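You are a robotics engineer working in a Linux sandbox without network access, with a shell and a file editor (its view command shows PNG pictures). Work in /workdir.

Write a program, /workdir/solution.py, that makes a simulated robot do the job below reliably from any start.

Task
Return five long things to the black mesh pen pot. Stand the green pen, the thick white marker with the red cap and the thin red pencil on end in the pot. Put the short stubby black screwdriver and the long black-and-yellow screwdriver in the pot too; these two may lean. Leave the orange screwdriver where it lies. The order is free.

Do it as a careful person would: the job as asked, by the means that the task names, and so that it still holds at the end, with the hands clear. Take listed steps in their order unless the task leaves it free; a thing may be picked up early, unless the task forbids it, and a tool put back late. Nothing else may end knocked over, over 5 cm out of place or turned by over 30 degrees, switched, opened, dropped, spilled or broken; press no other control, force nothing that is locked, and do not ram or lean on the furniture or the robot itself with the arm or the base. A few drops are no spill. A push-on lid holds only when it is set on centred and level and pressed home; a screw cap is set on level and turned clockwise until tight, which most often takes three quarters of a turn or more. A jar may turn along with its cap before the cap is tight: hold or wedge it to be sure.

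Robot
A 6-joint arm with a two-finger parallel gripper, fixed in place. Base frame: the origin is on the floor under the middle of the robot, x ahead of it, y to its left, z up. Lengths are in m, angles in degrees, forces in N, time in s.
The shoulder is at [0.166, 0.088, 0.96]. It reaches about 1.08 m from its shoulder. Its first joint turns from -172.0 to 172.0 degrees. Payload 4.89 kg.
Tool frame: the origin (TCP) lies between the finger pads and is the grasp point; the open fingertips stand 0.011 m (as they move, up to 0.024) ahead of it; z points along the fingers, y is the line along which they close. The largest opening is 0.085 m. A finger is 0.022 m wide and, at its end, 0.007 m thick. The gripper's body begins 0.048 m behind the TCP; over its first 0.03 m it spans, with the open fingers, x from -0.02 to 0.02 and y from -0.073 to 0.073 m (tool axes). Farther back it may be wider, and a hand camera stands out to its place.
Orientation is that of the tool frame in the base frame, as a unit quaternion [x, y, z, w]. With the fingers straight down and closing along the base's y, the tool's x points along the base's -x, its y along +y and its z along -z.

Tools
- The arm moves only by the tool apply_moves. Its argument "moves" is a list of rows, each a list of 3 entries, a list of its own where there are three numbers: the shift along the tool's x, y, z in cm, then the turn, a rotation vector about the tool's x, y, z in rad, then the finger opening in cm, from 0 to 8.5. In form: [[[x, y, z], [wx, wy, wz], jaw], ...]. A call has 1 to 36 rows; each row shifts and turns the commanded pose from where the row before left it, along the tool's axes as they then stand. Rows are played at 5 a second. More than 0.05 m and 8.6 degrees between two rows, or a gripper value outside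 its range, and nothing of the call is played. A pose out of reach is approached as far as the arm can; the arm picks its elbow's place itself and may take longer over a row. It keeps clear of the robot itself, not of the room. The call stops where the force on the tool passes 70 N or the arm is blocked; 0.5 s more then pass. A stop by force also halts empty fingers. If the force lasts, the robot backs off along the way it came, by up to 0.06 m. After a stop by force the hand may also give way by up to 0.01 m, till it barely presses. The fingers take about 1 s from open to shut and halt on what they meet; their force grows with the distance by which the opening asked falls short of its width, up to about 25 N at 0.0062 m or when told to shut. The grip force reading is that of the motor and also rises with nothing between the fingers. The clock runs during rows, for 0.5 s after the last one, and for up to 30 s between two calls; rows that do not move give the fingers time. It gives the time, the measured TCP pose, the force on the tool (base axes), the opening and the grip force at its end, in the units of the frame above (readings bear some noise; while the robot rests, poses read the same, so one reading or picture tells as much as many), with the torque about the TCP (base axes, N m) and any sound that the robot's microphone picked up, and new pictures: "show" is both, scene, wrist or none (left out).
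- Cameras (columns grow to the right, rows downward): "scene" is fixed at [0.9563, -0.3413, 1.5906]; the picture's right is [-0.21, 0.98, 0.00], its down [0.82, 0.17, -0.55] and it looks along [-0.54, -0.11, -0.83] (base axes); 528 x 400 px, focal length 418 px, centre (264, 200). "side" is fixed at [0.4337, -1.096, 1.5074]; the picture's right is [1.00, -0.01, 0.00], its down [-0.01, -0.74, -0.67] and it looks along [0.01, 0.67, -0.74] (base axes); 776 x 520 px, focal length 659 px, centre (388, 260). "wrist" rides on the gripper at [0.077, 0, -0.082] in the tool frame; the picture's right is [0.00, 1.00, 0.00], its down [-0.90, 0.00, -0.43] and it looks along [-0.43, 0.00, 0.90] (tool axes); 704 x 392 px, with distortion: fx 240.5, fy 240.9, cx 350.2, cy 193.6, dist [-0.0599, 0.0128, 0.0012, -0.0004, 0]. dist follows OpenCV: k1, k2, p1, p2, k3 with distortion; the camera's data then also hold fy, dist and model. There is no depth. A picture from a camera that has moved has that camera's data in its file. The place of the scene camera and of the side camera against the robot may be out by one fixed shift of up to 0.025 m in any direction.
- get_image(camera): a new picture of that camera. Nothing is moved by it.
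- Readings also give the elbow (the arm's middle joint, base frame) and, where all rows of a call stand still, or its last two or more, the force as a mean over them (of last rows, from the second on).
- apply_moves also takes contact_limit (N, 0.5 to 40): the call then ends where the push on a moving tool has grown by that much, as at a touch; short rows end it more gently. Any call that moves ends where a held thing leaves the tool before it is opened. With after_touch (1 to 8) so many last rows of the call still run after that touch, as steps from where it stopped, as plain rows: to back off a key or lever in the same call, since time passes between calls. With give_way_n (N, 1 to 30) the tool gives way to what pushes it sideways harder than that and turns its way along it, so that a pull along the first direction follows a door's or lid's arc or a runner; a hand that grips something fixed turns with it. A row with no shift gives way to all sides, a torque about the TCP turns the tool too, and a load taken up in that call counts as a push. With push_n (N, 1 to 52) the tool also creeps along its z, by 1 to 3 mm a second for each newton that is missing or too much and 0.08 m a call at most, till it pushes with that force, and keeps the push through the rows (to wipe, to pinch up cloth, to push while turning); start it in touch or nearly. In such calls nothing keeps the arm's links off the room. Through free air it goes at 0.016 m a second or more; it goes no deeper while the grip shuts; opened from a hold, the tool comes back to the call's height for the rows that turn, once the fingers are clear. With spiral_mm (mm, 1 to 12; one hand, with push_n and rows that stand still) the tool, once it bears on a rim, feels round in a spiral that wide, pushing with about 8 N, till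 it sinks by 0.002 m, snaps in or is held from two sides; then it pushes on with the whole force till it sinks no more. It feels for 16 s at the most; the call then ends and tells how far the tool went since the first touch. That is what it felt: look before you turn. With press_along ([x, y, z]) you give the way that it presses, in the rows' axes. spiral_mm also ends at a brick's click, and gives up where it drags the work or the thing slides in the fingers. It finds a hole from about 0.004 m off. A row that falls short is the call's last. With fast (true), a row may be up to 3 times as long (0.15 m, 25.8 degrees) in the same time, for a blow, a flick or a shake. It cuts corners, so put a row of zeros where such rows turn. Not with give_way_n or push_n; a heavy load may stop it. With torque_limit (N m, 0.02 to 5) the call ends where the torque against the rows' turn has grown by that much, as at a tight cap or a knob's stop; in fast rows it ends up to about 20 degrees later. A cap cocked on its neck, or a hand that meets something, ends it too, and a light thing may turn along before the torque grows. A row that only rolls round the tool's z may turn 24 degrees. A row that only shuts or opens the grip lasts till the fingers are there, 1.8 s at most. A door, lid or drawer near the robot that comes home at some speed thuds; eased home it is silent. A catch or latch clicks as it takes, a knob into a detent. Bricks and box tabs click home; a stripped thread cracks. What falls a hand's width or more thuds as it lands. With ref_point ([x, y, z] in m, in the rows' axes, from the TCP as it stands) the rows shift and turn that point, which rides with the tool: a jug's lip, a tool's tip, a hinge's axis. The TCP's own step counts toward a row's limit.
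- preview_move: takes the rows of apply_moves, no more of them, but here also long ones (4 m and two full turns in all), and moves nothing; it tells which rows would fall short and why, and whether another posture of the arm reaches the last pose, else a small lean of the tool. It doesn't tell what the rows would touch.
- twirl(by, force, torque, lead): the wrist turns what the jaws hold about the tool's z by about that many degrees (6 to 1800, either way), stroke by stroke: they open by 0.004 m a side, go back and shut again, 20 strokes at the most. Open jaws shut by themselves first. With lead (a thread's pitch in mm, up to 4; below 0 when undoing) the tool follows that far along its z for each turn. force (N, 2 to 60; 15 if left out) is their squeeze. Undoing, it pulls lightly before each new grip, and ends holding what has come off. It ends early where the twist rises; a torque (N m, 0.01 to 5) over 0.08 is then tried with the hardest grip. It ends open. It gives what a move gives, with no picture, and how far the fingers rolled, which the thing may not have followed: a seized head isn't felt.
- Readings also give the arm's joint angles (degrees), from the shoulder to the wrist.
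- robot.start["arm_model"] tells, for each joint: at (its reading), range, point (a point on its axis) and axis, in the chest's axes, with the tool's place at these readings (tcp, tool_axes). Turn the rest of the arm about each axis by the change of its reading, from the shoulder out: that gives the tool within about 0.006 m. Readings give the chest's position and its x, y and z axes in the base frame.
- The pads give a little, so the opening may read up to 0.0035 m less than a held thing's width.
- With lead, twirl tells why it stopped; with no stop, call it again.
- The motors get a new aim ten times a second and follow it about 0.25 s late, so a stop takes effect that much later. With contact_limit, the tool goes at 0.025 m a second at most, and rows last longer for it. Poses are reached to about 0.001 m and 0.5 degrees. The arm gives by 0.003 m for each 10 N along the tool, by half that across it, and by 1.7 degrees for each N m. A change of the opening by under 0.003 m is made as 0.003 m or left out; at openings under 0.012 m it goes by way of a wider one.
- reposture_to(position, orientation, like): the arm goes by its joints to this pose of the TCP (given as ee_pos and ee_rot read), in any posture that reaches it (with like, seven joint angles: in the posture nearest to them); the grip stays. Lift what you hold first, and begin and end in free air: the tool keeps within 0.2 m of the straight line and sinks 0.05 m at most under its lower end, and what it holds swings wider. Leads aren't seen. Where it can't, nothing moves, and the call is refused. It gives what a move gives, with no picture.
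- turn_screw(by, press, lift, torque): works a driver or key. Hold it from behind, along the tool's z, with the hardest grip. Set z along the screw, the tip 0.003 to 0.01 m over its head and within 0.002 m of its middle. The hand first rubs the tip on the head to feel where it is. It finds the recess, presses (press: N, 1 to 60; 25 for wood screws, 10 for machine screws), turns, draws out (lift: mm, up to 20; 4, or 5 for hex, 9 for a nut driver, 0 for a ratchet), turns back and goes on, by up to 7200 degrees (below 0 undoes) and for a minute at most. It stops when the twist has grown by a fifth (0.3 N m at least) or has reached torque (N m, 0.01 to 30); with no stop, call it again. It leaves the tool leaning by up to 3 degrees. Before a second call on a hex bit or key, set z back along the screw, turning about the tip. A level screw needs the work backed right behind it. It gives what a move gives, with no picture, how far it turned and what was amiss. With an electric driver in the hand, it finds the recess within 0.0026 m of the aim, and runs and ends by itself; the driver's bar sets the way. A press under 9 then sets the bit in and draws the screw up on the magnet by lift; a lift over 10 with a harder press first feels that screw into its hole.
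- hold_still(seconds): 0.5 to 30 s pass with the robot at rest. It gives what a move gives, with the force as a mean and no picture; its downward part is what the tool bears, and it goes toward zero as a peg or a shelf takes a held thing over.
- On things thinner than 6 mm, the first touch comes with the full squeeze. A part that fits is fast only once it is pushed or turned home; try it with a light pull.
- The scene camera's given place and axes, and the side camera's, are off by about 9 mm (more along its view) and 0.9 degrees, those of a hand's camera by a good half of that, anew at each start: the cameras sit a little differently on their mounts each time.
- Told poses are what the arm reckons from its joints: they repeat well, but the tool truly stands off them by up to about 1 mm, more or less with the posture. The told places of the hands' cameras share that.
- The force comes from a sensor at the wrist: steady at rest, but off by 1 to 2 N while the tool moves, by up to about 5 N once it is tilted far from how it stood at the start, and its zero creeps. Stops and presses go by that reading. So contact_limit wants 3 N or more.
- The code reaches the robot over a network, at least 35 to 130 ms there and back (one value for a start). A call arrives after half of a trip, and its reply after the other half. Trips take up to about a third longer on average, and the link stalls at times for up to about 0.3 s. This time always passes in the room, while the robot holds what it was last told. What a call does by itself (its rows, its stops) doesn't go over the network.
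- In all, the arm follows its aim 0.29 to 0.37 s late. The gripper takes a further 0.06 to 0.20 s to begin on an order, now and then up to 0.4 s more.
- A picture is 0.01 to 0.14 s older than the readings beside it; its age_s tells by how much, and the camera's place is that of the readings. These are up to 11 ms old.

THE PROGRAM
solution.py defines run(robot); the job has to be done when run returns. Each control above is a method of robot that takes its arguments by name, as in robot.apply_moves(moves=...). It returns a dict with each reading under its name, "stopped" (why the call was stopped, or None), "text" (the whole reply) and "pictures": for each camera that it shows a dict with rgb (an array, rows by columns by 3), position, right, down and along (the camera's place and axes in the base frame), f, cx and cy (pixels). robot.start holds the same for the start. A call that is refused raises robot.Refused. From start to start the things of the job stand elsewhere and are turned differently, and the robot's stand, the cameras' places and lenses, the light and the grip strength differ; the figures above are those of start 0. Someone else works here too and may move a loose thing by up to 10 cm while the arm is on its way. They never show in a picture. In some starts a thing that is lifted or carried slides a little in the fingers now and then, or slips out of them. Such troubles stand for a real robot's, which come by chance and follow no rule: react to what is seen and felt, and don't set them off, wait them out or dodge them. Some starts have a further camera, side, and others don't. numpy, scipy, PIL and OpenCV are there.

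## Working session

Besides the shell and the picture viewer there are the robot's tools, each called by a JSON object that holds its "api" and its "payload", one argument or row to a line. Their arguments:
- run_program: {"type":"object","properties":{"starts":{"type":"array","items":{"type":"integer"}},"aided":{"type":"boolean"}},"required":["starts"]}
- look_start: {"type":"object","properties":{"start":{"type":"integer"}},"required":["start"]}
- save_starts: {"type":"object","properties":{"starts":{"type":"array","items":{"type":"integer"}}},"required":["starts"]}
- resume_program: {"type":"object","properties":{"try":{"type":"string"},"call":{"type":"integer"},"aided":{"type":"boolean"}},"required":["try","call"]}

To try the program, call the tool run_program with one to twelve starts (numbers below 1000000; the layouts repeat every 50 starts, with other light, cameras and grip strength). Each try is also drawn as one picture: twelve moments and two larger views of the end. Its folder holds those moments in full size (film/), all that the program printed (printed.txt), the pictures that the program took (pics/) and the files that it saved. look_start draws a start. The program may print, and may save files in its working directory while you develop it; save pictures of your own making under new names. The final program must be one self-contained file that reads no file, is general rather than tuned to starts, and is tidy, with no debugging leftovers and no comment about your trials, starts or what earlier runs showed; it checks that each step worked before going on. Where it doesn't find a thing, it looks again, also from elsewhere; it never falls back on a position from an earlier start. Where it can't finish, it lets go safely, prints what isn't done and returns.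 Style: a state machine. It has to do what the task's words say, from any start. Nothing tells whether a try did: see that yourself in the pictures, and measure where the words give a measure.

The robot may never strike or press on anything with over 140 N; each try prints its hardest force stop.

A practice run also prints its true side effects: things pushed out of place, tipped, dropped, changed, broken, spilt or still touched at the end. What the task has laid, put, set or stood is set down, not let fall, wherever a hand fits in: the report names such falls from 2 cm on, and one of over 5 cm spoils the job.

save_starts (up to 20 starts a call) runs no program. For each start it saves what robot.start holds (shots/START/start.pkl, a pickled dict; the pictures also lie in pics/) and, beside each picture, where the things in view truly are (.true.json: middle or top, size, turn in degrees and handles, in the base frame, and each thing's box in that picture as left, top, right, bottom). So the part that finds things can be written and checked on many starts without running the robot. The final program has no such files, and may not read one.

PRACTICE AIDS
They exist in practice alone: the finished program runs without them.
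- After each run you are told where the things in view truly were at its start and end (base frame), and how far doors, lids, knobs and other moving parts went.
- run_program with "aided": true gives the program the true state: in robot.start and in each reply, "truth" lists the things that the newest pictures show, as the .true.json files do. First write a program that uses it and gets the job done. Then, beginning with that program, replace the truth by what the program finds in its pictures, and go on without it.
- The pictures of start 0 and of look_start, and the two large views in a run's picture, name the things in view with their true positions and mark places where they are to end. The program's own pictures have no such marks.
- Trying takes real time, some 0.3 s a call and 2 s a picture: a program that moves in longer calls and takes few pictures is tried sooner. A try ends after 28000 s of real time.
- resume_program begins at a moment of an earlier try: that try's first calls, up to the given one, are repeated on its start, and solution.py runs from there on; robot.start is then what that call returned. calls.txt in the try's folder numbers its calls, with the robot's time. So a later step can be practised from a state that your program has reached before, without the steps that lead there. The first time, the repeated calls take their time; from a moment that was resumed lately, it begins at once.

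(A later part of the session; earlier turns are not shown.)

{"api": "run_program", "payload": {
  "starts": [18,23,24,25,26,27,28,29,30,31,32,33],
  "aided": true
}}

```text
start 18: the program ran to its end; ended at 463 s after 219 calls; force stops 0; side effects: none; picture: runs/017_start18/film.png
truly, at the start (base frame, m): pen middle [0.862, -0.372, 0.755], turned 53.0 degrees; pen pot middle [0.337, -0.757, 0.799], turned -174.0 degrees; marker pen middle [0.825, -0.473, 0.759], turned 8.0 degrees; pencil middle [0.601, -0.381, 0.754], turned 72.0 degrees; stubby screwdriver middle [0.39, -0.534, 0.766], turned 104.0 degrees; flat screwdriver middle [0.403, -0.637, 0.765], turned 12.0 degrees
truly, at the end (base frame, m): pen middle [0.327, -0.733, 0.824], turned -72.0 degrees; pen pot middle [0.338, -0.757, 0.799], turned -174.0 degrees; marker pen middle [0.316, -0.758, 0.821], turned -73.0 degrees; pencil middle [0.364, -0.739, 0.84], turned 9.0 degrees; stubby screwdriver middle [0.346, -0.768, 0.801], turned 120.0 degrees; flat screwdriver middle [0.35, -0.72, 0.858], turned -113.0 degrees; parts scale middle [0.19, -0.77, 0.759], turned 180.0 degrees; parts scale tare button middle [0.135, -0.684, 0.769], slid to -0.0 (shut 0.0, open 0.002); pliers middle [0.251, -0.952, 0.758], turned 168.0 degrees; nut middle [0.002, -0.698, 0.768], turned -180.0 degrees; nut middle [-0.024, -0.73, 0.768], turned -155.0 degrees; steel parts dish middle [-0.02, -0.71, 0.771], turned 180.0 degrees; cross screwdriver middle [0.388, -0.985, 0.765], turned -94.0 degrees; nut middle [-0.042, -0.694, 0.768], turned -130.0 degrees; sponge middle [-0.035, -0.85, 0.766]; empty tape core middle [0.25, -1.05, 0.759], turned 180.0 degrees
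truly, parts that move: Alt Gr key slides from 0 (shut) to 2 (open) mm: -0 at the start, -0 to -0 on the way, -0 at the end; space bar slides from 0 (shut) to 2 (open) mm: -0 at the start, -0 to -0 on the way, -0 at the end; right Ctrl key slides from 0 (shut) to 2 (open) mm: -0 at the start, -0 to -0 on the way, -0 at the end; Alt key slides from 0 (shut) to 2 (open) mm: -0 at the start, -0 to -0 on the way, -0 at the end; M key slides from 0 (shut) to 2 (open) mm: -0 at the start, -0 to -0 on the way, -0 at the end; N key slides from 0 (shut) to 2 (open) mm: -0 at the start, -0 to -0 on the way, -0 at the end; Comma key slides from 0 (shut) to 2 (open) mm: -0 at the start, -0 to -0 on the way, -0 at the end; B key slides from 0 (shut) to 2 (open) mm: -0 at the start, -0 to -0 on the way, -0 at the end

start 23: the program ran to its end; ended at 687 s after 375 calls; force stops 0; side effects: pen on the floor; picture: runs/017_start23/film.png
truly, at the start (base frame, m): pen middle [0.774, -0.324, 0.755], turned 51.0 degrees; pen pot middle [0.409, -0.761, 0.799], turned 71.0 degrees; marker pen middle [0.62, -0.343, 0.759], turned -2.0 degrees; pencil middle [0.398, -0.394, 0.754], turned -44.0 degrees; stubby screwdriver middle [0.428, -0.597, 0.766], turned -23.0 degrees; flat screwdriver middle [0.286, -0.606, 0.765], turned 76.0 degrees
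truly, at the end (base frame, m): pen pot middle [0.412, -0.766, 0.799], turned 70.0 degrees; marker pen middle [0.393, -0.778, 0.821], turned -70.0 degrees; pencil middle [0.423, -0.738, 0.838], turned 90.0 degrees; stubby screwdriver middle [0.42, -0.781, 0.801], turned 132.0 degrees; flat screwdriver middle [0.387, -0.735, 0.852], turned -61.0 degrees; cross screwdriver middle [0.338, -0.935, 0.765], turned -94.0 degrees; parts scale middle [0.14, -0.72, 0.759], turned 180.0 degrees; pliers middle [0.201, -0.902, 0.758], turned 168.0 degrees; red power slider middle [0.45, -0.99, 0.783], slid to 0.011 (shut 0.0, open 0.011); parts scale tare button middle [0.085, -0.634, 0.769], slid to -0.0 (shut 0.0, open 0.002); white data plug at the switch middle [0.515, -0.926, 0.765], turned -180.0 degrees; insulating tape middle [0.265, -1.015, 0.759], turned 180.0 degrees; orange rescue stick middle [0.577, -0.822, 0.754], turned -105.0 degrees; blue backup stick middle [0.587, -0.775, 0.754], turned -70.0 degrees; network switch middle [0.5, -0.973, 0.765], turned -180.0 degrees; fourth left parts cabinet drawer middle [0.297, -1.185, 1.005], slid to 0.0 (shut 0.0, open 0.125)
truly, parts that move: left arrow key slides from 0 (shut) to 2 (open) mm: -0 at the start, -0 to -0 on the way, -0 at the end; down arrow key slides from 0 (shut) to 2 (open) mm: -0 at the start, -0 to -0 on the way, -0 at the end; right arrow key slides from 0 (shut) to 2 (open) mm: -0 at the start, -0 to -0 on the way, -0 at the end; right Ctrl key slides from 0 (shut) to 2 (open) mm: -0 at the start, -0 to -0 on the way, -0 at the end; Alt Gr key slides from 0 (shut) to 2 (open) mm: -0 at the start, -0 to -0 on the way, -0 at the end; up arrow key slides from 0 (shut) to 2 (open) mm: -0 at the start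, -0 to -0 on the way, -0 at the end; Slash key slides from 0 (shut) to 2 (open) mm: -0 at the start, -0 to -0 on the way, -0 at the end; parts scale tare button slides from 0 (shut) to 2 (open) mm: -0 at the start, -0 to -0 on the way, -0 at the end
take: stopped in row 5: the held thing left the tool; the commanded pose is now the measured one
take: stopped in row 5: the held thing left the tool; the commanded pose is now the measured one
The pen is nowhere to be seen.
take: stopped in row 5: the held thing left the tool; the commanded pose is now the measured one
The pen is nowhere to be seen.
take: stopped in row 5: the held thing left the tool; the commanded pose is now the measured one
The pen is nowhere to be seen.
take: stopped in row 5: the held thing left the tool; the commanded pose is now the measured one
Not done: the pen is not in the pot.

start 24: the program ran to its end; ended at 369 s after 183 calls; force stops 0; side effects: none; picture: runs/017_start24/film.png
truly, at the start (base frame, m): pen middle [0.837, -0.518, 0.755], turned 19.0 degrees; pen pot middle [0.403, -0.824, 0.799], turned 2.0 degrees; marker pen middle [0.663, -0.586, 0.759], turned 103.0 degrees; pencil middle [0.534, -0.46, 0.754], turned -173.0 degrees; stubby screwdriver middle [0.506, -0.385, 0.766], turned 42.0 degrees; flat screwdriver middle [0.282, -0.653, 0.765], turned -87.0 degrees
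truly, at the end (base frame, m): pen middle [0.388, -0.809, 0.82], turned -69.0 degrees; pen pot middle [0.403, -0.824, 0.799], turned 2.0 degrees; marker pen middle [0.379, -0.829, 0.821], turned -71.0 degrees; pencil middle [0.42, -0.799, 0.839], turned 56.0 degrees; stubby screwdriver middle [0.41, -0.838, 0.801], turned 120.0 degrees; flat screwdriver middle [0.396, -0.786, 0.858], turned -102.0 degrees; cross screwdriver middle [0.338, -0.985, 0.765], turned -94.0 degrees; pliers middle [0.201, -0.952, 0.758], turned 168.0 degrees; parts scale middle [0.14, -0.77, 0.759], turned 180.0 degrees; red power slider middle [0.45, -1.04, 0.783], slid to 0.011 (shut 0.0, open 0.011); parts scale tare button middle [0.085, -0.684, 0.769], slid to -0.0 (shut 0.0, open 0.002); insulating tape middle [0.265, -1.065, 0.759], turned 180.0 degrees; white data plug at the switch middle [0.515, -0.976, 0.765], turned -180.0 degrees; empty tape core middle [0.2, -1.05, 0.759], turned 180.0 degrees; orange rescue stick middle [0.577, -0.872, 0.754], turned -105.0 degrees; network switch middle [0.5, -1.023, 0.765], turned -180.0 degrees
truly, parts that move: left arrow key slides from 0 (shut) to 2 (open) mm: -0 at the start, -0 to -0 on the way, -0 at the end; down arrow key slides from 0 (shut) to 2 (open) mm: -0 at the start, -0 to -0 on the way, -0 at the end; right Ctrl key slides from 0 (shut) to 2 (open) mm: -0 at the start, -0 to -0 on the way, -0 at the end; Alt Gr key slides from 0 (shut) to 2 (open) mm: -0 at the start, -0 to -0 on the way, -0 at the end; right arrow key slides from 0 (shut) to 2 (open) mm: -0 at the start, -0 to -0 on the way, -0 at the end; up arrow key slides from 0 (shut) to 2 (open) mm: -0 at the start, -0 to -0 on the way, -0 at the end; space bar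 slides from 0 (shut) to 2 (open) mm: -0 at the start, -0 to -0 on the way, -0 at the end; full stop key slides from 0 (shut) to 2 (open) mm: -0 at the start, -0 to -0 on the way, -0 at the end

start 25: the program ran to its end; ended at 349 s after 183 calls; force stops 0; side effects: none; picture: runs/017_start25/film.png
truly, at the start (base frame, m): pen middle [0.83, -0.418, 0.755], turned 115.0 degrees; pen pot middle [0.292, -0.757, 0.799], turned 171.0 degrees; marker pen middle [0.573, -0.313, 0.759], turned 17.0 degrees; pencil middle [0.398, -0.401, 0.754], turned 146.0 degrees; stubby screwdriver middle [0.529, -0.625, 0.766], turned -61.0 degrees; flat screwdriver middle [0.39, -0.597, 0.765], turned 101.0 degrees
truly, at the end (base frame, m): pen middle [0.271, -0.741, 0.824], turned 138.0 degrees; pen pot middle [0.293, -0.758, 0.799], turned 170.0 degrees; marker pen middle [0.273, -0.767, 0.821], turned -77.0 degrees; pencil middle [0.316, -0.738, 0.839], turned 43.0 degrees; stubby screwdriver middle [0.3, -0.773, 0.801], turned 122.0 degrees; flat screwdriver middle [0.289, -0.72, 0.853], turned -83.0 degrees; parts scale middle [0.09, -0.72, 0.759], turned 180.0 degrees; pliers middle [0.15, -0.902, 0.758], turned 168.0 degrees; parts scale tare button middle [0.035, -0.634, 0.769], slid to -0.0 (shut 0.0, open 0.002); cross screwdriver middle [0.288, -0.935, 0.765], turned -94.0 degrees; empty tape core middle [0.15, -1.0, 0.759], turned 180.0 degrees; insulating tape middle [0.215, -1.015, 0.759], turned 180.0 degrees; nut middle [-0.098, -0.648, 0.768], turned 180.0 degrees; red power slider middle [0.4, -0.99, 0.783], slid to 0.011 (shut 0.0, open 0.011); bolt middle [0.207, -1.155, 1.008], turned -177.0 degrees; nut middle [-0.124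, -0.68, 0.768], turned -155.0 degrees
truly, parts that move: space bar slides from 0 (shut) to 2 (open) mm: -0 at the start, -0 to -0 on the way, -0 at the end; Alt Gr key slides from 0 (shut) to 2 (open) mm: -0 at the start, -0 to -0 on the way, -0 at the end; right Ctrl key slides from 0 (shut) to 2 (open) mm: -0 at the start, -0 to -0 on the way, -0 at the end; B key slides from 0 (shut) to 2 (open) mm: -0 at the start, -0 to -0 on the way, -0 at the end; N key slides from 0 (shut) to 2 (open) mm: -0 at the start, -0 to -0 on the way, -0 at the end; V key slides from 0 (shut) to 2 (open) mm: -0 at the start, -0 to -0 on the way, -0 at the end; left arrow key slides from 0 (shut) to 2 (open) mm: -0 at the start, -0 to -0 on the way, -0 at the end; M key slides from 0 (shut) to 2 (open) mm: -0 at the start, -0 to -0 on the way, -0 at the end

start 26: the program ran to its end; ended at 405 s after 201 calls; force stops 0; side effects: none; picture: runs/017_start26/film.png
truly, at the start (base frame, m): pen middle [0.693, -0.396, 0.755], turned 36.0 degrees; pen pot middle [0.316, -0.673, 0.799], turned 139.0 degrees; marker pen middle [0.427, -0.411, 0.759], turned 91.0 degrees; pencil middle [0.233, -0.461, 0.754], turned -1.0 degrees; stubby screwdriver middle [0.5, -0.518, 0.766], turned -71.0 degrees; flat screwdriver middle [0.25, -0.585, 0.765], turned 180.0 degrees
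truly, at the end (base frame, m): pen middle [0.297, -0.652, 0.824], turned 126.0 degrees; pen pot middle [0.316, -0.673, 0.799], turned 139.0 degrees; marker pen middle [0.295, -0.68, 0.821], turned -73.0 degrees; pencil middle [0.338, -0.651, 0.839], turned 42.0 degrees; stubby screwdriver middle [0.325, -0.685, 0.801], turned 118.0 degrees; flat screwdriver middle [0.315, -0.634, 0.858], turned -99.0 degrees; parts scale middle [0.09, -0.72, 0.759], turned 180.0 degrees; parts scale tare button middle [0.035, -0.634, 0.769], slid to -0.0 (shut 0.0, open 0.002); pliers middle [0.15, -0.902, 0.758], turned 168.0 degrees; cross screwdriver middle [0.288, -0.935, 0.765], turned -94.0 degrees; nut middle [-0.098, -0.648, 0.768], turned 180.0 degrees; blue backup stick middle [0.537, -0.775, 0.754], turned -70.0 degrees; steel parts dish middle [-0.12, -0.66, 0.771], turned 180.0 degrees; nut middle [-0.124, -0.68, 0.768], turned -155.0 degrees; orange rescue stick middle [0.527, -0.822, 0.754], turned -105.0 degrees; empty tape core middle [0.15, -1.0, 0.759], turned 180.0 degrees
truly, parts that move: right arrow key slides from 0 (shut) to 2 (open) mm: -0 at the start, -0 to -0 on the way, -0 at the end; down arrow key slides from 0 (shut) to 2 (open) mm: -0 at the start, -0 to -0 on the way, -0 at the end; left arrow key slides from 0 (shut) to 2 (open) mm: -0 at the start, -0 to -0 on the way, -0 at the end; up arrow key slides from 0 (shut) to 2 (open) mm: -0 at the start, -0 to -0 on the way, -0 at the end; right Ctrl key slides from 0 (shut) to 2 (open) mm: -0 at the start, -0 to -0 on the way, -0 at the end; right Shift key slides from 0 (shut) to 2 (open) mm: -0 at the start, -0 to -0 on the way, -0 at the end; parts scale tare button slides from 0 (shut) to 2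 (open) mm: -0 at the start, -0 to -0 on the way, -0 at the end; red power slider slides from 0 (shut) to 11 (open) mm: 11 at the start, 11 to 11 on the way, 11 at the end

start 27: the program ran to its end; ended at 597 s after 317 calls; force stops 0; side effects: none; picture: runs/017_start27/film.png
truly, at the start (base frame, m): pen middle [0.55, -0.395, 0.755], turned 85.0 degrees; pen pot middle [0.501, -0.697, 0.799], turned -80.0 degrees; marker pen middle [0.797, -0.442, 0.759], turned 166.0 degrees; pencil middle [0.469, -0.464, 0.754], turned -121.0 degrees; stubby screwdriver middle [0.253, -0.386, 0.766], turned 31.0 degrees; flat screwdriver middle [0.335, -0.706, 0.765], turned -44.0 degrees; parts scale tare button middle [0.085, -0.634, 0.769], slid to -0.0 (shut 0.0, open 0.002); parts scale middle [0.14, -0.72, 0.759], turned 180.0 degrees; nut middle [-0.048, -0.648, 0.768], turned -180.0 degrees
truly, at the end (base frame, m): pen middle [0.481, -0.682, 0.824], turned 145.0 degrees; pen pot middle [0.503, -0.699, 0.799], turned -80.0 degrees; marker pen middle [0.485, -0.711, 0.821], turned -24.0 degrees; pencil middle [0.526, -0.454, 0.754], turned -38.0 degrees; stubby screwdriver middle [0.518, -0.709, 0.801], turned 50.0 degrees; flat screwdriver middle [0.494, -0.66, 0.858], turned -80.0 degrees; memory card middle [0.648, -0.678, 0.751], turned -140.0 degrees; memory card middle [0.654, -0.728, 0.751], turned 162.0 degrees; blue backup stick middle [0.587, -0.775, 0.754], turned -70.0 degrees; spare drive middle [0.65, -0.788, 0.751], turned -156.0 degrees; orange rescue stick middle [0.577, -0.822, 0.754], turned -105.0 degrees
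truly, parts that move: parts scale tare button slides from 0 (shut) to 2 (open) mm: -0 at the start, -0 to -0 on the way, -0 at the end; down arrow key slides from 0 (shut) to 2 (open) mm: -0 at the start, -0 to -0 on the way, -0 at the end; right arrow key slides from 0 (shut) to 2 (open) mm: -0 at the start, -0 to -0 on the way, -0 at the end; left arrow key slides from 0 (shut) to 2 (open) mm: -0 at the start, -0 to -0 on the way, -0 at the end; right Ctrl key slides from 0 (shut) to 2 (open) mm: -0 at the start, -0 to -0 on the way, -0 at the end; up arrow key slides from 0 (shut) to 2 (open) mm: -0 at the start, -0 to -0 on the way, -0 at the end; Alt Gr key slides from 0 (shut) to 2 (open) mm: -0 at the start, -0 to -0 on the way, -0 at the end; right Shift key slides from 0 (shut) to 2 (open) mm: -0 at the start, -0 to -0 on the way, -0 at the end
carry: stopped in row 5: the held thing left the tool; the commanded pose is now the measured one
carry: stopped in row 13: the held thing left the tool; the commanded pose is now the measured one
take: stopped in row 5: the held thing left the tool; the commanded pose is now the measured one
take: stopped in row 5: the held thing left the tool; the commanded pose is now the measured one
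straighten: the arm fell short of where it was sent
recover: the arm fell short of where it was sent
recover: the arm fell short of where it was sent
recover: the arm fell short of where it was sent
recover: the arm fell short of where it was sent
recover: the arm fell short of where it was sent
recover: the arm fell short of where it was sent
carry: the pot doesn't show where it was
recover: the arm fell short of where it was sent
carry: the pot doesn't show where it was
recover: the arm fell short of where it was sent
Not done: the pencil is not in the pot.

start 28: the program ran to its end; ended at 356 s after 189 calls; force stops 0; side effects: none; picture: runs/017_start28/film.png
truly, at the start (base frame, m): pen middle [0.886, -0.416, 0.755], turned -80.0 degrees; pen pot middle [0.44, -0.832, 0.799], turned -80.0 degrees; marker pen middle [0.581, -0.58, 0.759], turned 75.0 degrees; pencil middle [0.473, -0.354, 0.754], turned -49.0 degrees; stubby screwdriver middle [0.299, -0.476, 0.766], turned 37.0 degrees; flat screwdriver middle [0.3, -0.585, 0.765], turned -180.0 degrees
truly, at the end (base frame, m): pen middle [0.417, -0.82, 0.824], turned -36.0 degrees; pen pot middle [0.441, -0.832, 0.799], turned -79.0 degrees; marker pen middle [0.419, -0.842, 0.821], turned -90.0 degrees; pencil middle [0.462, -0.81, 0.839], turned 50.0 degrees; stubby screwdriver middle [0.449, -0.845, 0.801], turned 121.0 degrees; flat screwdriver middle [0.431, -0.795, 0.852], turned -74.0 degrees; memory card middle [0.648, -0.678, 0.751], turned -140.0 degrees; memory card middle [0.654, -0.728, 0.751], turned 162.0 degrees; blue backup stick middle [0.587, -0.775, 0.754], turned -70.0 degrees; spare drive middle [0.65, -0.788, 0.751], turned -156.0 degrees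; brass spacer middle [0.665, -0.832, 0.753], turned -20.0 degrees; orange rescue stick middle [0.577, -0.822, 0.754], turned -105.0 degrees; brass spacer middle [0.643, -0.847, 0.753], turned -75.0 degrees; brass spacer middle [0.662, -0.862, 0.753], turned -160.0 degrees; brass spacer middle [0.628, -0.875, 0.753], turned -118.0 degrees; right arrow key middle [0.89, -0.743, 0.762], slid to -0.0 (shut 0.0, open 0.002)
truly, parts that move: left arrow key slides from 0 (shut) to 2 (open) mm: -0 at the start, -0 to -0 on the way, -0 at the end; Alt Gr key slides from 0 (shut) to 2 (open) mm: -0 at the start, -0 to -0 on the way, -0 at the end; right Ctrl key slides from 0 (shut) to 2 (open) mm: -0 at the start, -0 to -0 on the way, -0 at the end; down arrow key slides from 0 (shut) to 2 (open) mm: -0 at the start, -0 to -0 on the way, -0 at the end; space bar slides from 0 (shut) to 2 (open) mm: -0 at the start, -0 to -0 on the way, -0 at the end; right arrow key slides from 0 (shut) to 2 (open) mm: -0 at the start, -0 to -0 on the way, -0 at the end; up arrow key slides from 0 (shut) to 2 (open) mm: -0 at the start, -0 to -0 on the way, -0 at the end; Comma key slides from 0 (shut) to 2 (open) mm: -0 at the start, -0 to -0 on the way, -0 at the end
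straighten: there is no way to take the pen where it stands
straighten: there is no way to take the pen where it stands
straighten: there is no way to take the pen where it stands
straighten: there is no way to take the pen where it stands
straighten: there is no way to take the pen where it stands
straighten: there is no way to take the pen where it stands
straighten: there is no way to take the pen where it stands
straighten: there is no way to take the pen where it stands
Not done: the pen leans by 34 degrees.
Not sure: the long screwdriver went into the pot, but shows neither there nor on the bench.

start 29: the program ran to its end; ended at 451 s after 225 calls; force stops 0; side effects: none; picture: runs/017_start29/film.png
truly, at the start (base frame, m): pen middle [0.345, 0.809, 0.755], turned -116.0 degrees; pen pot middle [0.674, 0.48, 0.799], turned -60.0 degrees; marker pen middle [0.286, 0.666, 0.759], turned -7.0 degrees; pencil middle [0.436, 0.32, 0.754], turned 99.0 degrees; stubby screwdriver middle [0.433, 0.181, 0.766], turned 159.0 degrees; flat screwdriver middle [0.64, 0.329, 0.765], turned -144.0 degrees; parts scale tare button middle [0.584, 0.085, 0.769], slid to -0.0 (shut 0.0, open 0.002)
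truly, at the end (base frame, m): pen middle [0.663, 0.457, 0.824], turned -138.0 degrees; pen pot middle [0.675, 0.482, 0.799], turned -59.0 degrees; marker pen middle [0.69, 0.466, 0.821], turned -39.0 degrees; pencil middle [0.647, 0.497, 0.839], turned 160.0 degrees; stubby screwdriver middle [0.685, 0.494, 0.801], turned -135.0 degrees; flat screwdriver middle [0.638, 0.468, 0.857], turned 15.0 degrees; cross screwdriver middle [0.885, 0.338, 0.765], turned -4.0 degrees; blue backup stick middle [0.725, 0.587, 0.754], turned 20.0 degrees; orange rescue stick middle [0.772, 0.577, 0.754], turned -15.0 degrees; white data plug at the switch middle [0.876, 0.515, 0.765], turned -90.0 degrees; red power slider middle [0.94, 0.45, 0.783], slid to 0.011 (shut 0.0, open 0.011); pliers middle [0.852, 0.201, 0.758], turned -102.0 degrees; parts scale middle [0.67, 0.14, 0.759], turned -90.0 degrees; network switch middle [0.923, 0.5, 0.765], turned -90.0 degrees; spare drive middle [0.738, 0.65, 0.751], turned -66.0 degrees; memory card middle [0.678, 0.654, 0.751], turned -108.0 degrees
truly, parts that move: parts scale tare button slides from 0 (shut) to 2 (open) mm: -0 at the start, -0 to -0 on the way, -0 at the end; left arrow key slides from 0 (shut) to 2 (open) mm: -0 at the start, -0 to -0 on the way, -0 at the end; down arrow key slides from 0 (shut) to 2 (open) mm: -0 at the start, -0 to -0 on the way, -0 at the end; right arrow key slides from 0 (shut) to 2 (open) mm: -0 at the start, -0 to -0 on the way, -0 at the end; right Ctrl key slides from 0 (shut) to 2 (open) mm: -0 at the start, -0 to -0 on the way, -0 at the end; Alt Gr key slides from 0 (shut) to 2 (open) mm: -0 at the start, -0 to -0 on the way, -0 at the end; up arrow key slides from 0 (shut) to 2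 (open) mm: -0 at the start, -0 to -0 on the way, -0 at the end; Slash key slides from 0 (shut) to 2 (open) mm: -0 at the start, -0 to -0 on the way, -0 at the end

start 30: the program ran to its end; ended at 349 s after 175 calls; force stops 0; side effects: none; picture: runs/017_start30/film.png
truly, at the start (base frame, m): pen middle [0.692, -0.416, 0.755], turned -95.0 degrees; pen pot middle [0.52, -0.627, 0.799], turned 63.0 degrees; marker pen middle [0.517, -0.327, 0.759], turned -106.0 degrees; pencil middle [0.384, -0.503, 0.754], turned 171.0 degrees; stubby screwdriver middle [0.27, -0.346, 0.766], turned 24.0 degrees; flat screwdriver middle [0.25, -0.585, 0.765], turned 180.0 degrees
truly, at the end (base frame, m): pen middle [0.495, -0.616, 0.824], turned -40.0 degrees; pen pot middle [0.52, -0.627, 0.799], turned 63.0 degrees; marker pen middle [0.501, -0.644, 0.821], turned 0.0 degrees; pencil middle [0.532, -0.599, 0.839], turned 73.0 degrees; stubby screwdriver middle [0.531, -0.639, 0.801], turned 134.0 degrees; flat screwdriver middle [0.498, -0.593, 0.857], turned -65.0 degrees; blue backup stick middle [0.537, -0.775, 0.754], turned -70.0 degrees; memory card middle [0.598, -0.678, 0.751], turned -140.0 degrees; memory card middle [0.604, -0.728, 0.751], turned 162.0 degrees; orange rescue stick middle [0.527, -0.822, 0.754], turned -105.0 degrees; spare drive middle [0.6, -0.788, 0.751], turned -156.0 degrees; brass spacer middle [0.593, -0.847, 0.753], turned -75.0 degrees; brass spacer middle [0.615, -0.832, 0.753], turned -20.0 degrees; white data plug at the switch middle [0.465, -0.926, 0.765], turned 180.0 degrees; brass spacer middle [0.578, -0.875, 0.753], turned -118.0 degrees; brass spacer middle [0.612, -0.862, 0.753],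 turned -160.0 degrees
truly, parts that move: right arrow key slides from 0 (shut) to 2 (open) mm: -0 at the start, -0 to -0 on the way, -0 at the end; down arrow key slides from 0 (shut) to 2 (open) mm: -0 at the start, -0 to -0 on the way, -0 at the end; left arrow key slides from 0 (shut) to 2 (open) mm: -0 at the start, -0 to -0 on the way, -0 at the end; up arrow key slides from 0 (shut) to 2 (open) mm: -0 at the start, -0 to -0 on the way, -0 at the end; right Ctrl key slides from 0 (shut) to 2 (open) mm: -0 at the start, -0 to -0 on the way, -0 at the end; Alt Gr key slides from 0 (shut) to 2 (open) mm: -0 at the start, -0 to -0 on the way, -0 at the end; right Shift key slides from 0 (shut) to 2 (open) mm: -0 at the start, -0 to -0 on the way, -0 at the end; parts scale tare button slides from 0 (shut) to 2 (open) mm: -0 at the start, -0 to -0 on the way, -0 at the end

start 31: the program ran to its end; ended at 411 s after 209 calls; force stops 0; side effects: none; picture: runs/017_start31/film.png
truly, at the start (base frame, m): pen middle [0.809, -0.373, 0.755], turned -137.0 degrees; pen pot middle [0.354, -0.728, 0.799], turned 161.0 degrees; marker pen middle [0.56, -0.398, 0.759], turned -104.0 degrees; pencil middle [0.305, -0.539, 0.754], turned -10.0 degrees; stubby screwdriver middle [0.467, -0.723, 0.766], turned 64.0 degrees; flat screwdriver middle [0.3, -0.635, 0.765], turned 180.0 degrees; parts scale tare button middle [0.085, -0.684, 0.769], slid to -0.0 (shut 0.0, open 0.002)
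truly, at the end (base frame, m): pen middle [0.343, -0.711, 0.824], turned -44.0 degrees; pen pot middle [0.359, -0.731, 0.799], turned 160.0 degrees; marker pen middle [0.34, -0.74, 0.821], turned -73.0 degrees; pencil middle [0.38, -0.709, 0.839], turned 54.0 degrees; stubby screwdriver middle [0.367, -0.745, 0.801], turned 131.0 degrees; flat screwdriver middle [0.359, -0.693, 0.858], turned -97.0 degrees; parts scale middle [0.14, -0.77, 0.759], turned 180.0 degrees; parts scale tare button middle [0.085, -0.684, 0.769], slid to -0.0 (shut 0.0, open 0.002); pliers middle [0.2, -0.952, 0.758], turned 168.0 degrees; cross screwdriver middle [0.338, -0.985, 0.765], turned -94.0 degrees; steel parts dish middle [-0.07, -0.71, 0.771], turned 180.0 degrees; empty tape core middle [0.2, -1.05, 0.759], turned 180.0 degrees; blue backup stick middle [0.587, -0.825, 0.754], turned -70.0 degrees; insulating tape middle [0.265, -1.065, 0.759], turned 180.0 degrees; orange rescue stick middle [0.577, -0.872, 0.754], turned -105.0 degrees
truly, parts that move: parts scale tare button slides from 0 (shut) to 2 (open) mm: -0 at the start, -0 to -0 on the way, -0 at the end; left arrow key slides from 0 (shut) to 2 (open) mm: -0 at the start, -0 to -0 on the way, -0 at the end; down arrow key slides from 0 (shut) to 2 (open) mm: -0 at the start, -0 to -0 on the way, -0 at the end; right arrow key slides from 0 (shut) to 2 (open) mm: -0 at the start, -0 to -0 on the way, -0 at the end; right Ctrl key slides from 0 (shut) to 2 (open) mm: -0 at the start, -0 to -0 on the way, -0 at the end; Alt Gr key slides from 0 (shut) to 2 (open) mm: -0 at the start, -0 to -0 on the way, -0 at the end; up arrow key slides from 0 (shut) to 2 (open) mm: -0 at the start, -0 to -0 on the way, -0 at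 the end; space bar slides from 0 (shut) to 2 (open) mm: -0 at the start, -0 to -0 on the way, -0 at the end
carry: stopped in row 11: the held thing left the tool; the commanded pose is now the measured one

start 32: the program ran to its end; ended at 816 s after 421 calls; force stops 0; side effects: none; picture: runs/017_start32/film.png
truly, at the start (base frame, m): pen middle [0.774, -0.543, 0.755], turned -7.0 degrees; pen pot middle [0.252, -0.787, 0.799], turned 42.0 degrees; marker pen middle [0.654, -0.428, 0.759], turned 146.0 degrees; pencil middle [0.383, -0.512, 0.754], turned -31.0 degrees; stubby screwdriver middle [0.374, -0.681, 0.766], turned -102.0 degrees; flat screwdriver middle [0.253, -0.61, 0.765], turned 97.0 degrees; memory card middle [0.598, -0.728, 0.751], turned -140.0 degrees
truly, at the end (base frame, m): pen middle [0.24, -0.767, 0.824], turned -78.0 degrees; pen pot middle [0.254, -0.79, 0.799], turned 41.0 degrees; marker pen middle [0.236, -0.797, 0.821], turned 100.0 degrees; pencil middle [0.275, -0.771, 0.835], turned -135.0 degrees; stubby screwdriver middle [0.261, -0.804, 0.801], turned 113.0 degrees; flat screwdriver middle [0.257, -0.751, 0.856], turned -85.0 degrees; parts scale middle [0.09, -0.77, 0.759], turned 180.0 degrees; parts scale tare button middle [0.035, -0.684, 0.769], slid to -0.0 (shut 0.0, open 0.002); pliers middle [0.151, -0.952, 0.758], turned 168.0 degrees; cross screwdriver middle [0.288, -0.985, 0.765], turned -94.0 degrees; steel parts dish middle [-0.12, -0.71, 0.771], turned 180.0 degrees; empty tape core middle [0.15, -1.05, 0.759], turned 180.0 degrees; sponge middle [-0.135, -0.85, 0.766]; insulating tape middle [0.215, -1.065, 0.759], turned 180.0 degrees; red power slider middle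 [0.4, -1.04, 0.783], slid to 0.011 (shut 0.0, open 0.011); bolt middle [0.208, -1.205, 1.008], turned -177.0 degrees
truly, parts that move: left arrow key slides from 0 (shut) to 2 (open) mm: -0 at the start, -0 to -0 on the way, -0 at the end; down arrow key slides from 0 (shut) to 2 (open) mm: -0 at the start, -0 to -0 on the way, -0 at the end; right Ctrl key slides from 0 (shut) to 2 (open) mm: -0 at the start, -0 to -0 on the way, -0 at the end; Alt Gr key slides from 0 (shut) to 2 (open) mm: -0 at the start, -0 to -0 on the way, -0 at the end; right arrow key slides from 0 (shut) to 2 (open) mm: -0 at the start, -0 to -0 on the way, -0 at the end; up arrow key slides from 0 (shut) to 2 (open) mm: -0 at the start, -0 to -0 on the way, -0 at the end; space bar slides from 0 (shut) to 2 (open) mm: -0 at the start, -0 to -0 on the way, -0 at the end; full stop key slides from 0 (shut) to 2 (open) mm: -0 at the start, -0 to -0 on the way, -0 at the end
take: stopped in row 5: the held thing left the tool; the commanded pose is now the measured one
take: stopped in row 5: the held thing left the tool; the commanded pose is now the measured one
carry: stopped in row 19: the held thing left the tool; the commanded pose is now the measured one
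lay: stopped in row 1: the held thing left the tool; the commanded pose is now the measured one
insert: the pen didn't get to the bottom of the pot
insert: the pen didn't get to the bottom of the pot
carry: stopped in row 9: the held thing left the tool; the commanded pose is now the measured one
take: stopped in row 5: the held thing left the tool; the commanded pose is now the measured one

start 33: the program ran to its end; ended at 416 s after 201 calls; force stops 0; side effects: none; picture: runs/017_start33/film.png
truly, at the start (base frame, m): pen middle [0.724, -0.378, 0.755], turned 94.0 degrees; pen pot middle [0.523, -0.69, 0.799], turned 10.0 degrees; marker pen middle [0.487, -0.502, 0.759], turned -141.0 degrees; pencil middle [0.673, -0.49, 0.754], turned 2.0 degrees; stubby screwdriver middle [0.357, -0.361, 0.766], turned -94.0 degrees; flat screwdriver middle [0.283, -0.671, 0.765], turned 83.0 degrees
truly, at the end (base frame, m): pen middle [0.508, -0.69, 0.821], turned 142.0 degrees; pen pot middle [0.53, -0.696, 0.799], turned 16.0 degrees; marker pen middle [0.529, -0.716, 0.819], turned -14.0 degrees; pencil middle [0.529, -0.666, 0.838], turned -65.0 degrees; stubby screwdriver middle [0.543, -0.705, 0.801], turned 143.0 degrees; flat screwdriver middle [0.508, -0.665, 0.856], turned -69.0 degrees; memory card middle [0.648, -0.678, 0.751], turned -140.0 degrees; memory card middle [0.654, -0.728, 0.751], turned 162.0 degrees; blue backup stick middle [0.587, -0.775, 0.754], turned -70.0 degrees; spare drive middle [0.65, -0.788, 0.751], turned -156.0 degrees; orange rescue stick middle [0.577, -0.822, 0.754], turned -105.0 degrees; brass spacer middle [0.665, -0.832, 0.753], turned -20.0 degrees; brass spacer middle [0.643,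 -0.847, 0.753], turned -75.0 degrees; brass spacer middle [0.628, -0.875, 0.753], turned -118.0 degrees; brass spacer middle [0.662, -0.862, 0.753], turned -160.0 degrees; white data plug at the switch middle [0.515, -0.926, 0.765], turned 180.0 degrees
truly, parts that move: right Ctrl key slides from 0 (shut) to 2 (open) mm: -0 at the start, -0 to -0 on the way, -0 at the end; right Shift key slides from 0 (shut) to 2 (open) mm: -0 at the start, -0 to -0 on the way, -0 at the end; Slash key slides from 0 (shut) to 2 (open) mm: -0 at the start, -0 to -0 on the way, -0 at the end; Alt Gr key slides from 0 (shut) to 2 (open) mm: -0 at the start, -0 to -0 on the way, -0 at the end; Enter key slides from 0 (shut) to 2 (open) mm: -0 at the start, -0 to -0 on the way, -0 at the end; right arrow key slides from 0 (shut) to 2 (open) mm: -0 at the start, -0 to -0 on the way, -0 at the end; down arrow key slides from 0 (shut) to 2 (open) mm: -0 at the start, -0 to -0 on the way, -0 at the end; left arrow key slides from 0 (shut) to 2 (open) mm: -0 at the start, -0 to -0 on the way, -0 at the end
```

```bash
cd /workdir && grep -n "" runs/017_start23/trace.txt | sed -n 8,140p | cut -d: -f2- | cut -c1-150 | grep -v "locate_pot\|pot_strayed" | sed -n 18,100p
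```

```text
  73   158 approach mark end -1 slant 45 potting 1 -> take
  75   163 take       touch dz -2.2 F [0.3, 0.3, 0.7]
  78   168 take     slant 45 place 44 gap 20.5
  80   172 carry    slot r 22 az -78 hand 0 -> insert
  85   184 insert     touch foot [-20. -10.   3.] F [0.2, -0.8, 3.6]
  85   184 insert   -> release
  96   199 verify     stub 0.46 lean 1 az 132 err 4 -4 4 yaw -72 true 7
  96   199 verify     mark 0.63 lean 0 az -61 err 1 2 -1 yaw -67 true 0
  98   206 approach locate pen 0.69 [ 0.774 -0.325] err -1 -1 0 yaw 1
 101   210 approach locate pen 0.75 [ 0.774 -0.325] err -1 -0 0 yaw 0
 102   212 approach pen end -1 slant 45 potting 1 -> take
 104   217 take       touch dz -1.3 F [0.6, 0.1, 2.1]
 107   221 take     TROUBLE pen Trouble('stopped in row 5: the held thing left the tool; the commanded pose is now the measured one') gap 0.0 at [ 0.8
 115   232 search   locate pen 0.68 [ 0.784 -0.316] err -2 1 0 yaw 0
 117   235 approach locate pen 0.68 [ 0.786 -0.316] err -1 -0 0 yaw 0
 120   239 approach locate pen 0.74 [ 0.785 -0.316] err -1 0 0 yaw -0
 121   241 approach pen end -1 slant 45 potting 1 -> take
 123   245 take       touch dz -1.4 F [0.5, -0.3, 2.1]
 126   250 take     TROUBLE pen Trouble('stopped in row 5: the held thing left the tool; the commanded pose is now the measured one') gap 0.0 at [ 0.8
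 134   261 search   locate pen NO [0.05]
 148   288 search   locate pen NO [0.04, 0.04, 0.03]
 166   322 search   locate pen NO [0.04, 0.03, 0.03]
 174   337 approach locate pncl 0.88 [ 0.398 -0.398] err 3 -3 0 yaw 0
 177   342 approach locate pncl 0.91 [ 0.398 -0.398] err 3 -2 0 yaw -0
 178   344 approach pncl end -1 slant 45 potting 1 -> take
 180   348 take       touch dz -1.6 F [0.1, 0.4, -0.7]
 183   353 take     TROUBLE pncl Trouble('stopped in row 5: the held thing left the tool; the commanded pose is now the measured one') gap 0.0 at [ 0.
 191   363 search   locate pen NO [0.05, 0.04]
 205   390 search   locate pen NO [0.04, 0.04, 0.03]
 223   424 search   locate pen NO [0.03, 0.03, 0.03]
 235   443 search   locate pncl 0.86 [ 0.406 -0.409] err 3 -3 0 yaw 0
 237   445 approach locate pncl 0.88 [ 0.406 -0.409] err 3 -3 0 yaw 0
 240   450 approach locate pncl 0.91 [ 0.406 -0.409] err 3 -3 0 yaw 0
 241   452 approach pncl end -1 slant 45 potting 1 -> take
 243   456 take       touch dz -1.6 F [0.2, 0.8, -0.6]
 246   460 take     TROUBLE pncl Trouble('stopped in row 5: the held thing left the tool; the commanded pose is now the measured one') gap 0.0 at [ 0.
 254   471 search   locate pen NO [0.05, 0.04]
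 268   498 search   locate pen NO [0.04, 0.03, 0.03]
 286   532 search   locate pen NO [0.03, 0.03, 0.03]
 298   552 search   locate pncl 0.86 [ 0.406 -0.41 ] err 3 -2 0 yaw -0
 300   554 approach locate pncl 0.88 [ 0.406 -0.41 ] err 3 -2 0 yaw -0
 303   559 approach locate pncl 0.90 [ 0.406 -0.41 ] err 3 -2 0 yaw -0
 304   560 approach pncl end -1 slant 45 potting 1 -> take
 306   565 take       touch dz -1.6 F [-0.2, 0.4, -0.5]
 309   570 take     TROUBLE pncl Trouble('stopped in row 5: the held thing left the tool; the commanded pose is now the measured one') gap 0.0 at [ 0.
 317   578 search   locate pncl 0.87 [ 0.414 -0.419] err 3 -2 0 yaw 0
 319   581 approach locate pncl 0.86 [ 0.414 -0.419] err 3 -2 0 yaw 0
 322   586 approach locate pncl 0.91 [ 0.414 -0.419] err 3 -2 0 yaw 0
 323   588 approach pncl end -1 slant 45 potting 1 -> take
 325   592 take       touch dz -1.6 F [-0.3, 0.7, -0.2]
 328   597 take     slant 45 place 50 gap 7.6
 330   600 carry    slot r 16 az 118 hand 0 -> insert
 335   612 insert     touch foot [13. 10.  3.] F [-0.3, -0.4, 3.3]
 335   612 insert   -> release
 346   628 verify     stub 0.46 lean 1 az 132 err 4 -4 4 yaw -72 true 7
 346   628 verify     mark 0.61 lean 1 az -94 err 1 2 0 yaw -98 true 0
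 346   628 verify     pncl 0.64 lean 15 az 162 err -1 1 5 yaw -1 true 12
 348   635 approach locate drvr 0.80 [ 0.285 -0.609] err -3 0 -2 yaw 0
 351   642 approach locate drvr 0.73 [ 0.285 -0.61 ] err -4 1 -2 yaw 0
 352   644 approach drvr end 1 slant 45 potting 1 -> take
 354   649 take       touch dz -2.8 F [-1.1, 0.4, 0.3]
 357   654 take     slant 45 place -52 gap 33.4
 359   657 carry    slot r 10 az 205 hand 0 -> insert
 364   671 insert     touch foot [-8.  7.  3.] F [-0.2, -0.7, 3.5]
 364   671 insert   -> release
 375   686 verify     stub 0.46 lean 1 az 132 err 4 -3 3 yaw -73 true 7
 375   686 verify     mark 0.56 lean 1 az -62 err 1 2 -1 yaw -65 true 0
 375   686 verify     pncl 0.64 lean 15 az 164 err -1 2 4 yaw 0 true 13
 375   686 verify     drvr 0.34 lean 22 az -170 err 1 -3 5 yaw -3 true 20
```

```bash
cd /workdir && cut -c1-160 runs/017_start27/trace.txt | tail -62
```

```text
 179   341 verify     mark 0.50 lean 1 az -176 err 1 -3 -2 yaw 144 true 0
 179   341 verify     pen 0.40 lean 9 az -140 err 0 -3 1 yaw 11 true 8
 181   348 approach locate pncl 0.78 [ 0.532 -0.459] err 1 1 0 yaw -0
 181   348 approach pncl end -1 slant 45 potting 1 -> recover
 183   352 approach locate pncl 0.78 [ 0.532 -0.459] err 1 1 0 yaw 0
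 186   357 approach locate pncl 0.84 [ 0.532 -0.459] err 0 1 0 yaw 0
 187   358 approach pncl end 1 slant 45 potting 1 -> take
 189   362 take       touch dz -2.2 F [0.3, 1.7, 1.9]
 192   366 take     TROUBLE pncl Trouble('stopped in row 5: the held thing left the tool; the commanded pose is now the measured one') gap 0.0 at [ 0.48  -0.417
 200   378 search   locate pncl 0.76 [ 0.528 -0.456] err 0 1 0 yaw 1
 202   385 approach locate pncl 0.77 [ 0.527 -0.455] err -0 1 0 yaw 1
 205   390 approach locate pncl 0.83 [ 0.527 -0.455] err -1 1 0 yaw 1
 206   391 approach pncl end 1 slant 45 potting 1 -> take
 208   396 take       touch dz -1.9 F [0.1, 1.9, 1.9]
 211   400 take     TROUBLE pncl Trouble('stopped in row 5: the held thing left the tool; the commanded pose is now the measured one') gap 0.0 at [ 0.475 -0.413
 219   411 search   locate pncl 0.77 [ 0.528 -0.455] err 1 1 0 yaw 0
 221   419 approach locate pncl 0.64 [ 0.528 -0.455] err 1 1 0 yaw 0
 224   424 approach locate pncl 0.52 [ 0.524 -0.452] err 4 -1 0 yaw -180
 225   425 approach pncl end 1 slant 45 potting 1 -> take
 227   430 take       touch dz -2.2 F [0.0, 2.2, 2.2]
 230   434 take     slant 45 place -50 gap 6.5
 232   440 carry    locate_pot ok 0.49 err [0. 2.]
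 232   440 carry    slot r 16 az 118 hand 0 -> insert
 235   445 insert   pot_strayed ok 0.00 err [0. 2.]
 237   453 insert     touch foot [ 9. 14. -1.] F [0.6, 0.7, 0.9]
 237   453 insert   -> release
 248   468 verify   locate_pot ok 0.54 err [-0.  1.]
 248   468 verify     stub 0.58 lean 1 az 31 err 6 -2 3 yaw -85 true 7
 248   468 verify     mark 0.48 lean 1 az -153 err 0 -3 0 yaw 166 true 0
 248   468 verify     pen 0.40 lean 9 az -140 err 1 -3 1 yaw 10 true 8
 248   468 verify     pncl 0.55 lean 9 az 116 err 0 -0 0 yaw 6 true 7
 250   478 approach locate drvr 0.56 [ 0.335 -0.704] err -1 2 -2 yaw -0
 253   483 approach locate drvr 0.57 [ 0.335 -0.705] err -1 1 -2 yaw -1
 254   484 approach drvr end 1 slant 45 potting 1 -> take
 256   489 take       touch dz -3.3 F [0.4, 1.7, 1.1]
 259   494 take     slant 45 place -52 gap 33.5
 261   500 carry    locate_pot ok 0.42 err [0. 1.]
 261   500 carry    slot r 10 az 160 hand 20 -> insert
 264   506 insert   pot_strayed ok 0.00 err [0. 1.]
 266   514 insert     touch foot [-1. 11.  0.] F [0.5, 1.7, 0.9]
 266   514 insert   -> release
 277   529 verify   locate_pot ok 0.48 err [-0.  1.]
 277   529 verify     stub 0.58 lean 1 az 31 err 6 -3 3 yaw -85 true 7
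 277   529 verify     mark 0.42 lean 1 az -122 err -0 -2 2 yaw -164 true 0
 277   529 verify     pen 0.44 lean 10 az -163 err -1 -6 -1 yaw -15 true 8
 277   529 verify     pncl 0.59 lean 33 az 11 err 2 -1 3 yaw -0 true 29
 277   529 verify     drvr 0.27 lean 13 az -176 err -3 2 2 yaw 17 true 10
 283   551 straighten TROUBLE pncl FellShort('the arm fell short of where it was sent') gap 7.6 at [ 0.578 -0.757  1.11 ]
 285   553 recover  TROUBLE pncl FellShort('the arm fell short of where it was sent') gap 7.6 at [ 0.577 -0.756  1.114]
 287   555 recover  TROUBLE pncl FellShort('the arm fell short of where it was sent') gap 7.6 at [ 0.576 -0.755  1.119]
 289   556 recover  TROUBLE pncl FellShort('the arm fell short of where it was sent') gap 7.6 at [ 0.575 -0.754  1.124]
 291   558 recover  TROUBLE pncl FellShort('the arm fell short of where it was sent') gap 7.6 at [ 0.575 -0.753  1.129]
 293   560 recover  TROUBLE pncl FellShort('the arm fell short of where it was sent') gap 7.6 at [ 0.573 -0.752  1.134]
 295   562 recover  TROUBLE pncl FellShort('the arm fell short of where it was sent') gap 7.6 at [ 0.573 -0.751  1.139]
 298   565 carry    locate_pot NO 0.27 err [0. 1.]
 298   565 carry    TROUBLE pncl Trouble("the pot doesn't show where it was") gap 7.6 at [ 0.566 -0.668  1.111]
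 300   567 recover  TROUBLE pncl FellShort('the arm fell short of where it was sent') gap 7.6 at [ 0.566 -0.667  1.161]
 305   574 search_pot locate_pot ok 0.46 err [-0.  1.]
 307   576 carry    locate_pot NO 0.27 err [0. 2.]
 307   576 carry    TROUBLE pncl Trouble("the pot doesn't show where it was") gap 7.6 at [ 0.567 -0.669  1.11 ]
 309   578 recover  TROUBLE pncl FellShort('the arm fell short of where it was sent') gap 7.6 at [ 0.566 -0.668  1.156]
 313   592 lay        touch z 26 F [0.0, 1.5, 1.3]
```

```bash
cd /workdir && for k in stub mark pen pncl drvr; do echo $k takes $(cat runs/01[4-7]_*/trace.txt | grep -c "approach $k end.*-> take") lost $(cat runs/01[4-7]_*/trace.txt | grep -c "TROUBLE $k .*\(left the tool\|are empty\)"); done; for f in runs/01[4-7]_*/trace.txt; do echo -n "$(echo $f | cut -d/ -f2): "; grep "TROUBLE.*\(left the tool\|are empty\)" $f | awk '{printf "%s/%s ", $5,$3}'; echo; done | grep "/"; tail -22 runs/017_start28/trace.txt | cut -c1-130 | head -16
```

```text
stub takes 58 lost 9
mark takes 52 lost 11
pen takes 37 lost 4
pncl takes 42 lost 10
drvr takes 49 lost 3
014_start11: stub/lay drvr/take drvr/take stub/take 
014_start14: stub/take stub/lay stub/take mark/take mark/carry pncl/take 
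014_start8: stub/take 
015_start19: mark/carry pen/take drvr/take 
016_start19: pncl/take 
016_start20: mark/carry 
016_start21: stub/take mark/carry 
016_start22: stub/take mark/carry pncl/take 
017_start23: pen/take pen/take pncl/take pncl/take pncl/take 
017_start27: stub/carry mark/carry pncl/take pncl/take 
017_start31: pen/carry 
017_start32: mark/take mark/take mark/carry mark/lay pncl/carry pncl/take 
 155   291 take     slant 45 place -52 gap 33.7
 157   294 carry    locate_pot ok 0.45 err [-0. -1.]
 157   294 carry    slot r 10 az 175 hand 0 -> insert
 160   300 insert   pot_strayed ok 0.00 err [-0. -1.]
 162   308 insert     touch foot [-2.  8. -0.] F [0.9, -3.9, 3.9]
 162   308 insert   -> release
 173   323 verify   locate_pot ok 0.44 err [-1. -1.]
 179   332 verify   locate_pot ok 0.44 err [-0. -1.]
 189   356 verify   locate drvr NO [0.16, 0.12, 0.06]
 189   356 verify     stub 0.43 lean 1 az 168 err 4 -2 6 yaw -26 true 8
 189   356 verify     mark 0.34 lean 1 az 7 err 2 1 -2 yaw 23 true 0
 189   356 verify     pen 0.35 lean 34 az -115 err 21 3 10 yaw 27 true 6
 189   356 verify     pncl 0.44 lean 10 az 116 err -0 -1 1 yaw -7 true 6
 189   356 verify     drvr 0.22 lean 21 az -178 err -0 -0 4 yaw 2 true 19
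 189   356 straighten TROUBLE pen Trouble('there is no way to take the pen where it stands') gap 43.6 at [ 0.648 -0.652  1.024]
 189   356 straighten TROUBLE pen Trouble('there is no way to take the pen where it stands') gap 43.6 at [ 0.648 -0.652  1.024]
```

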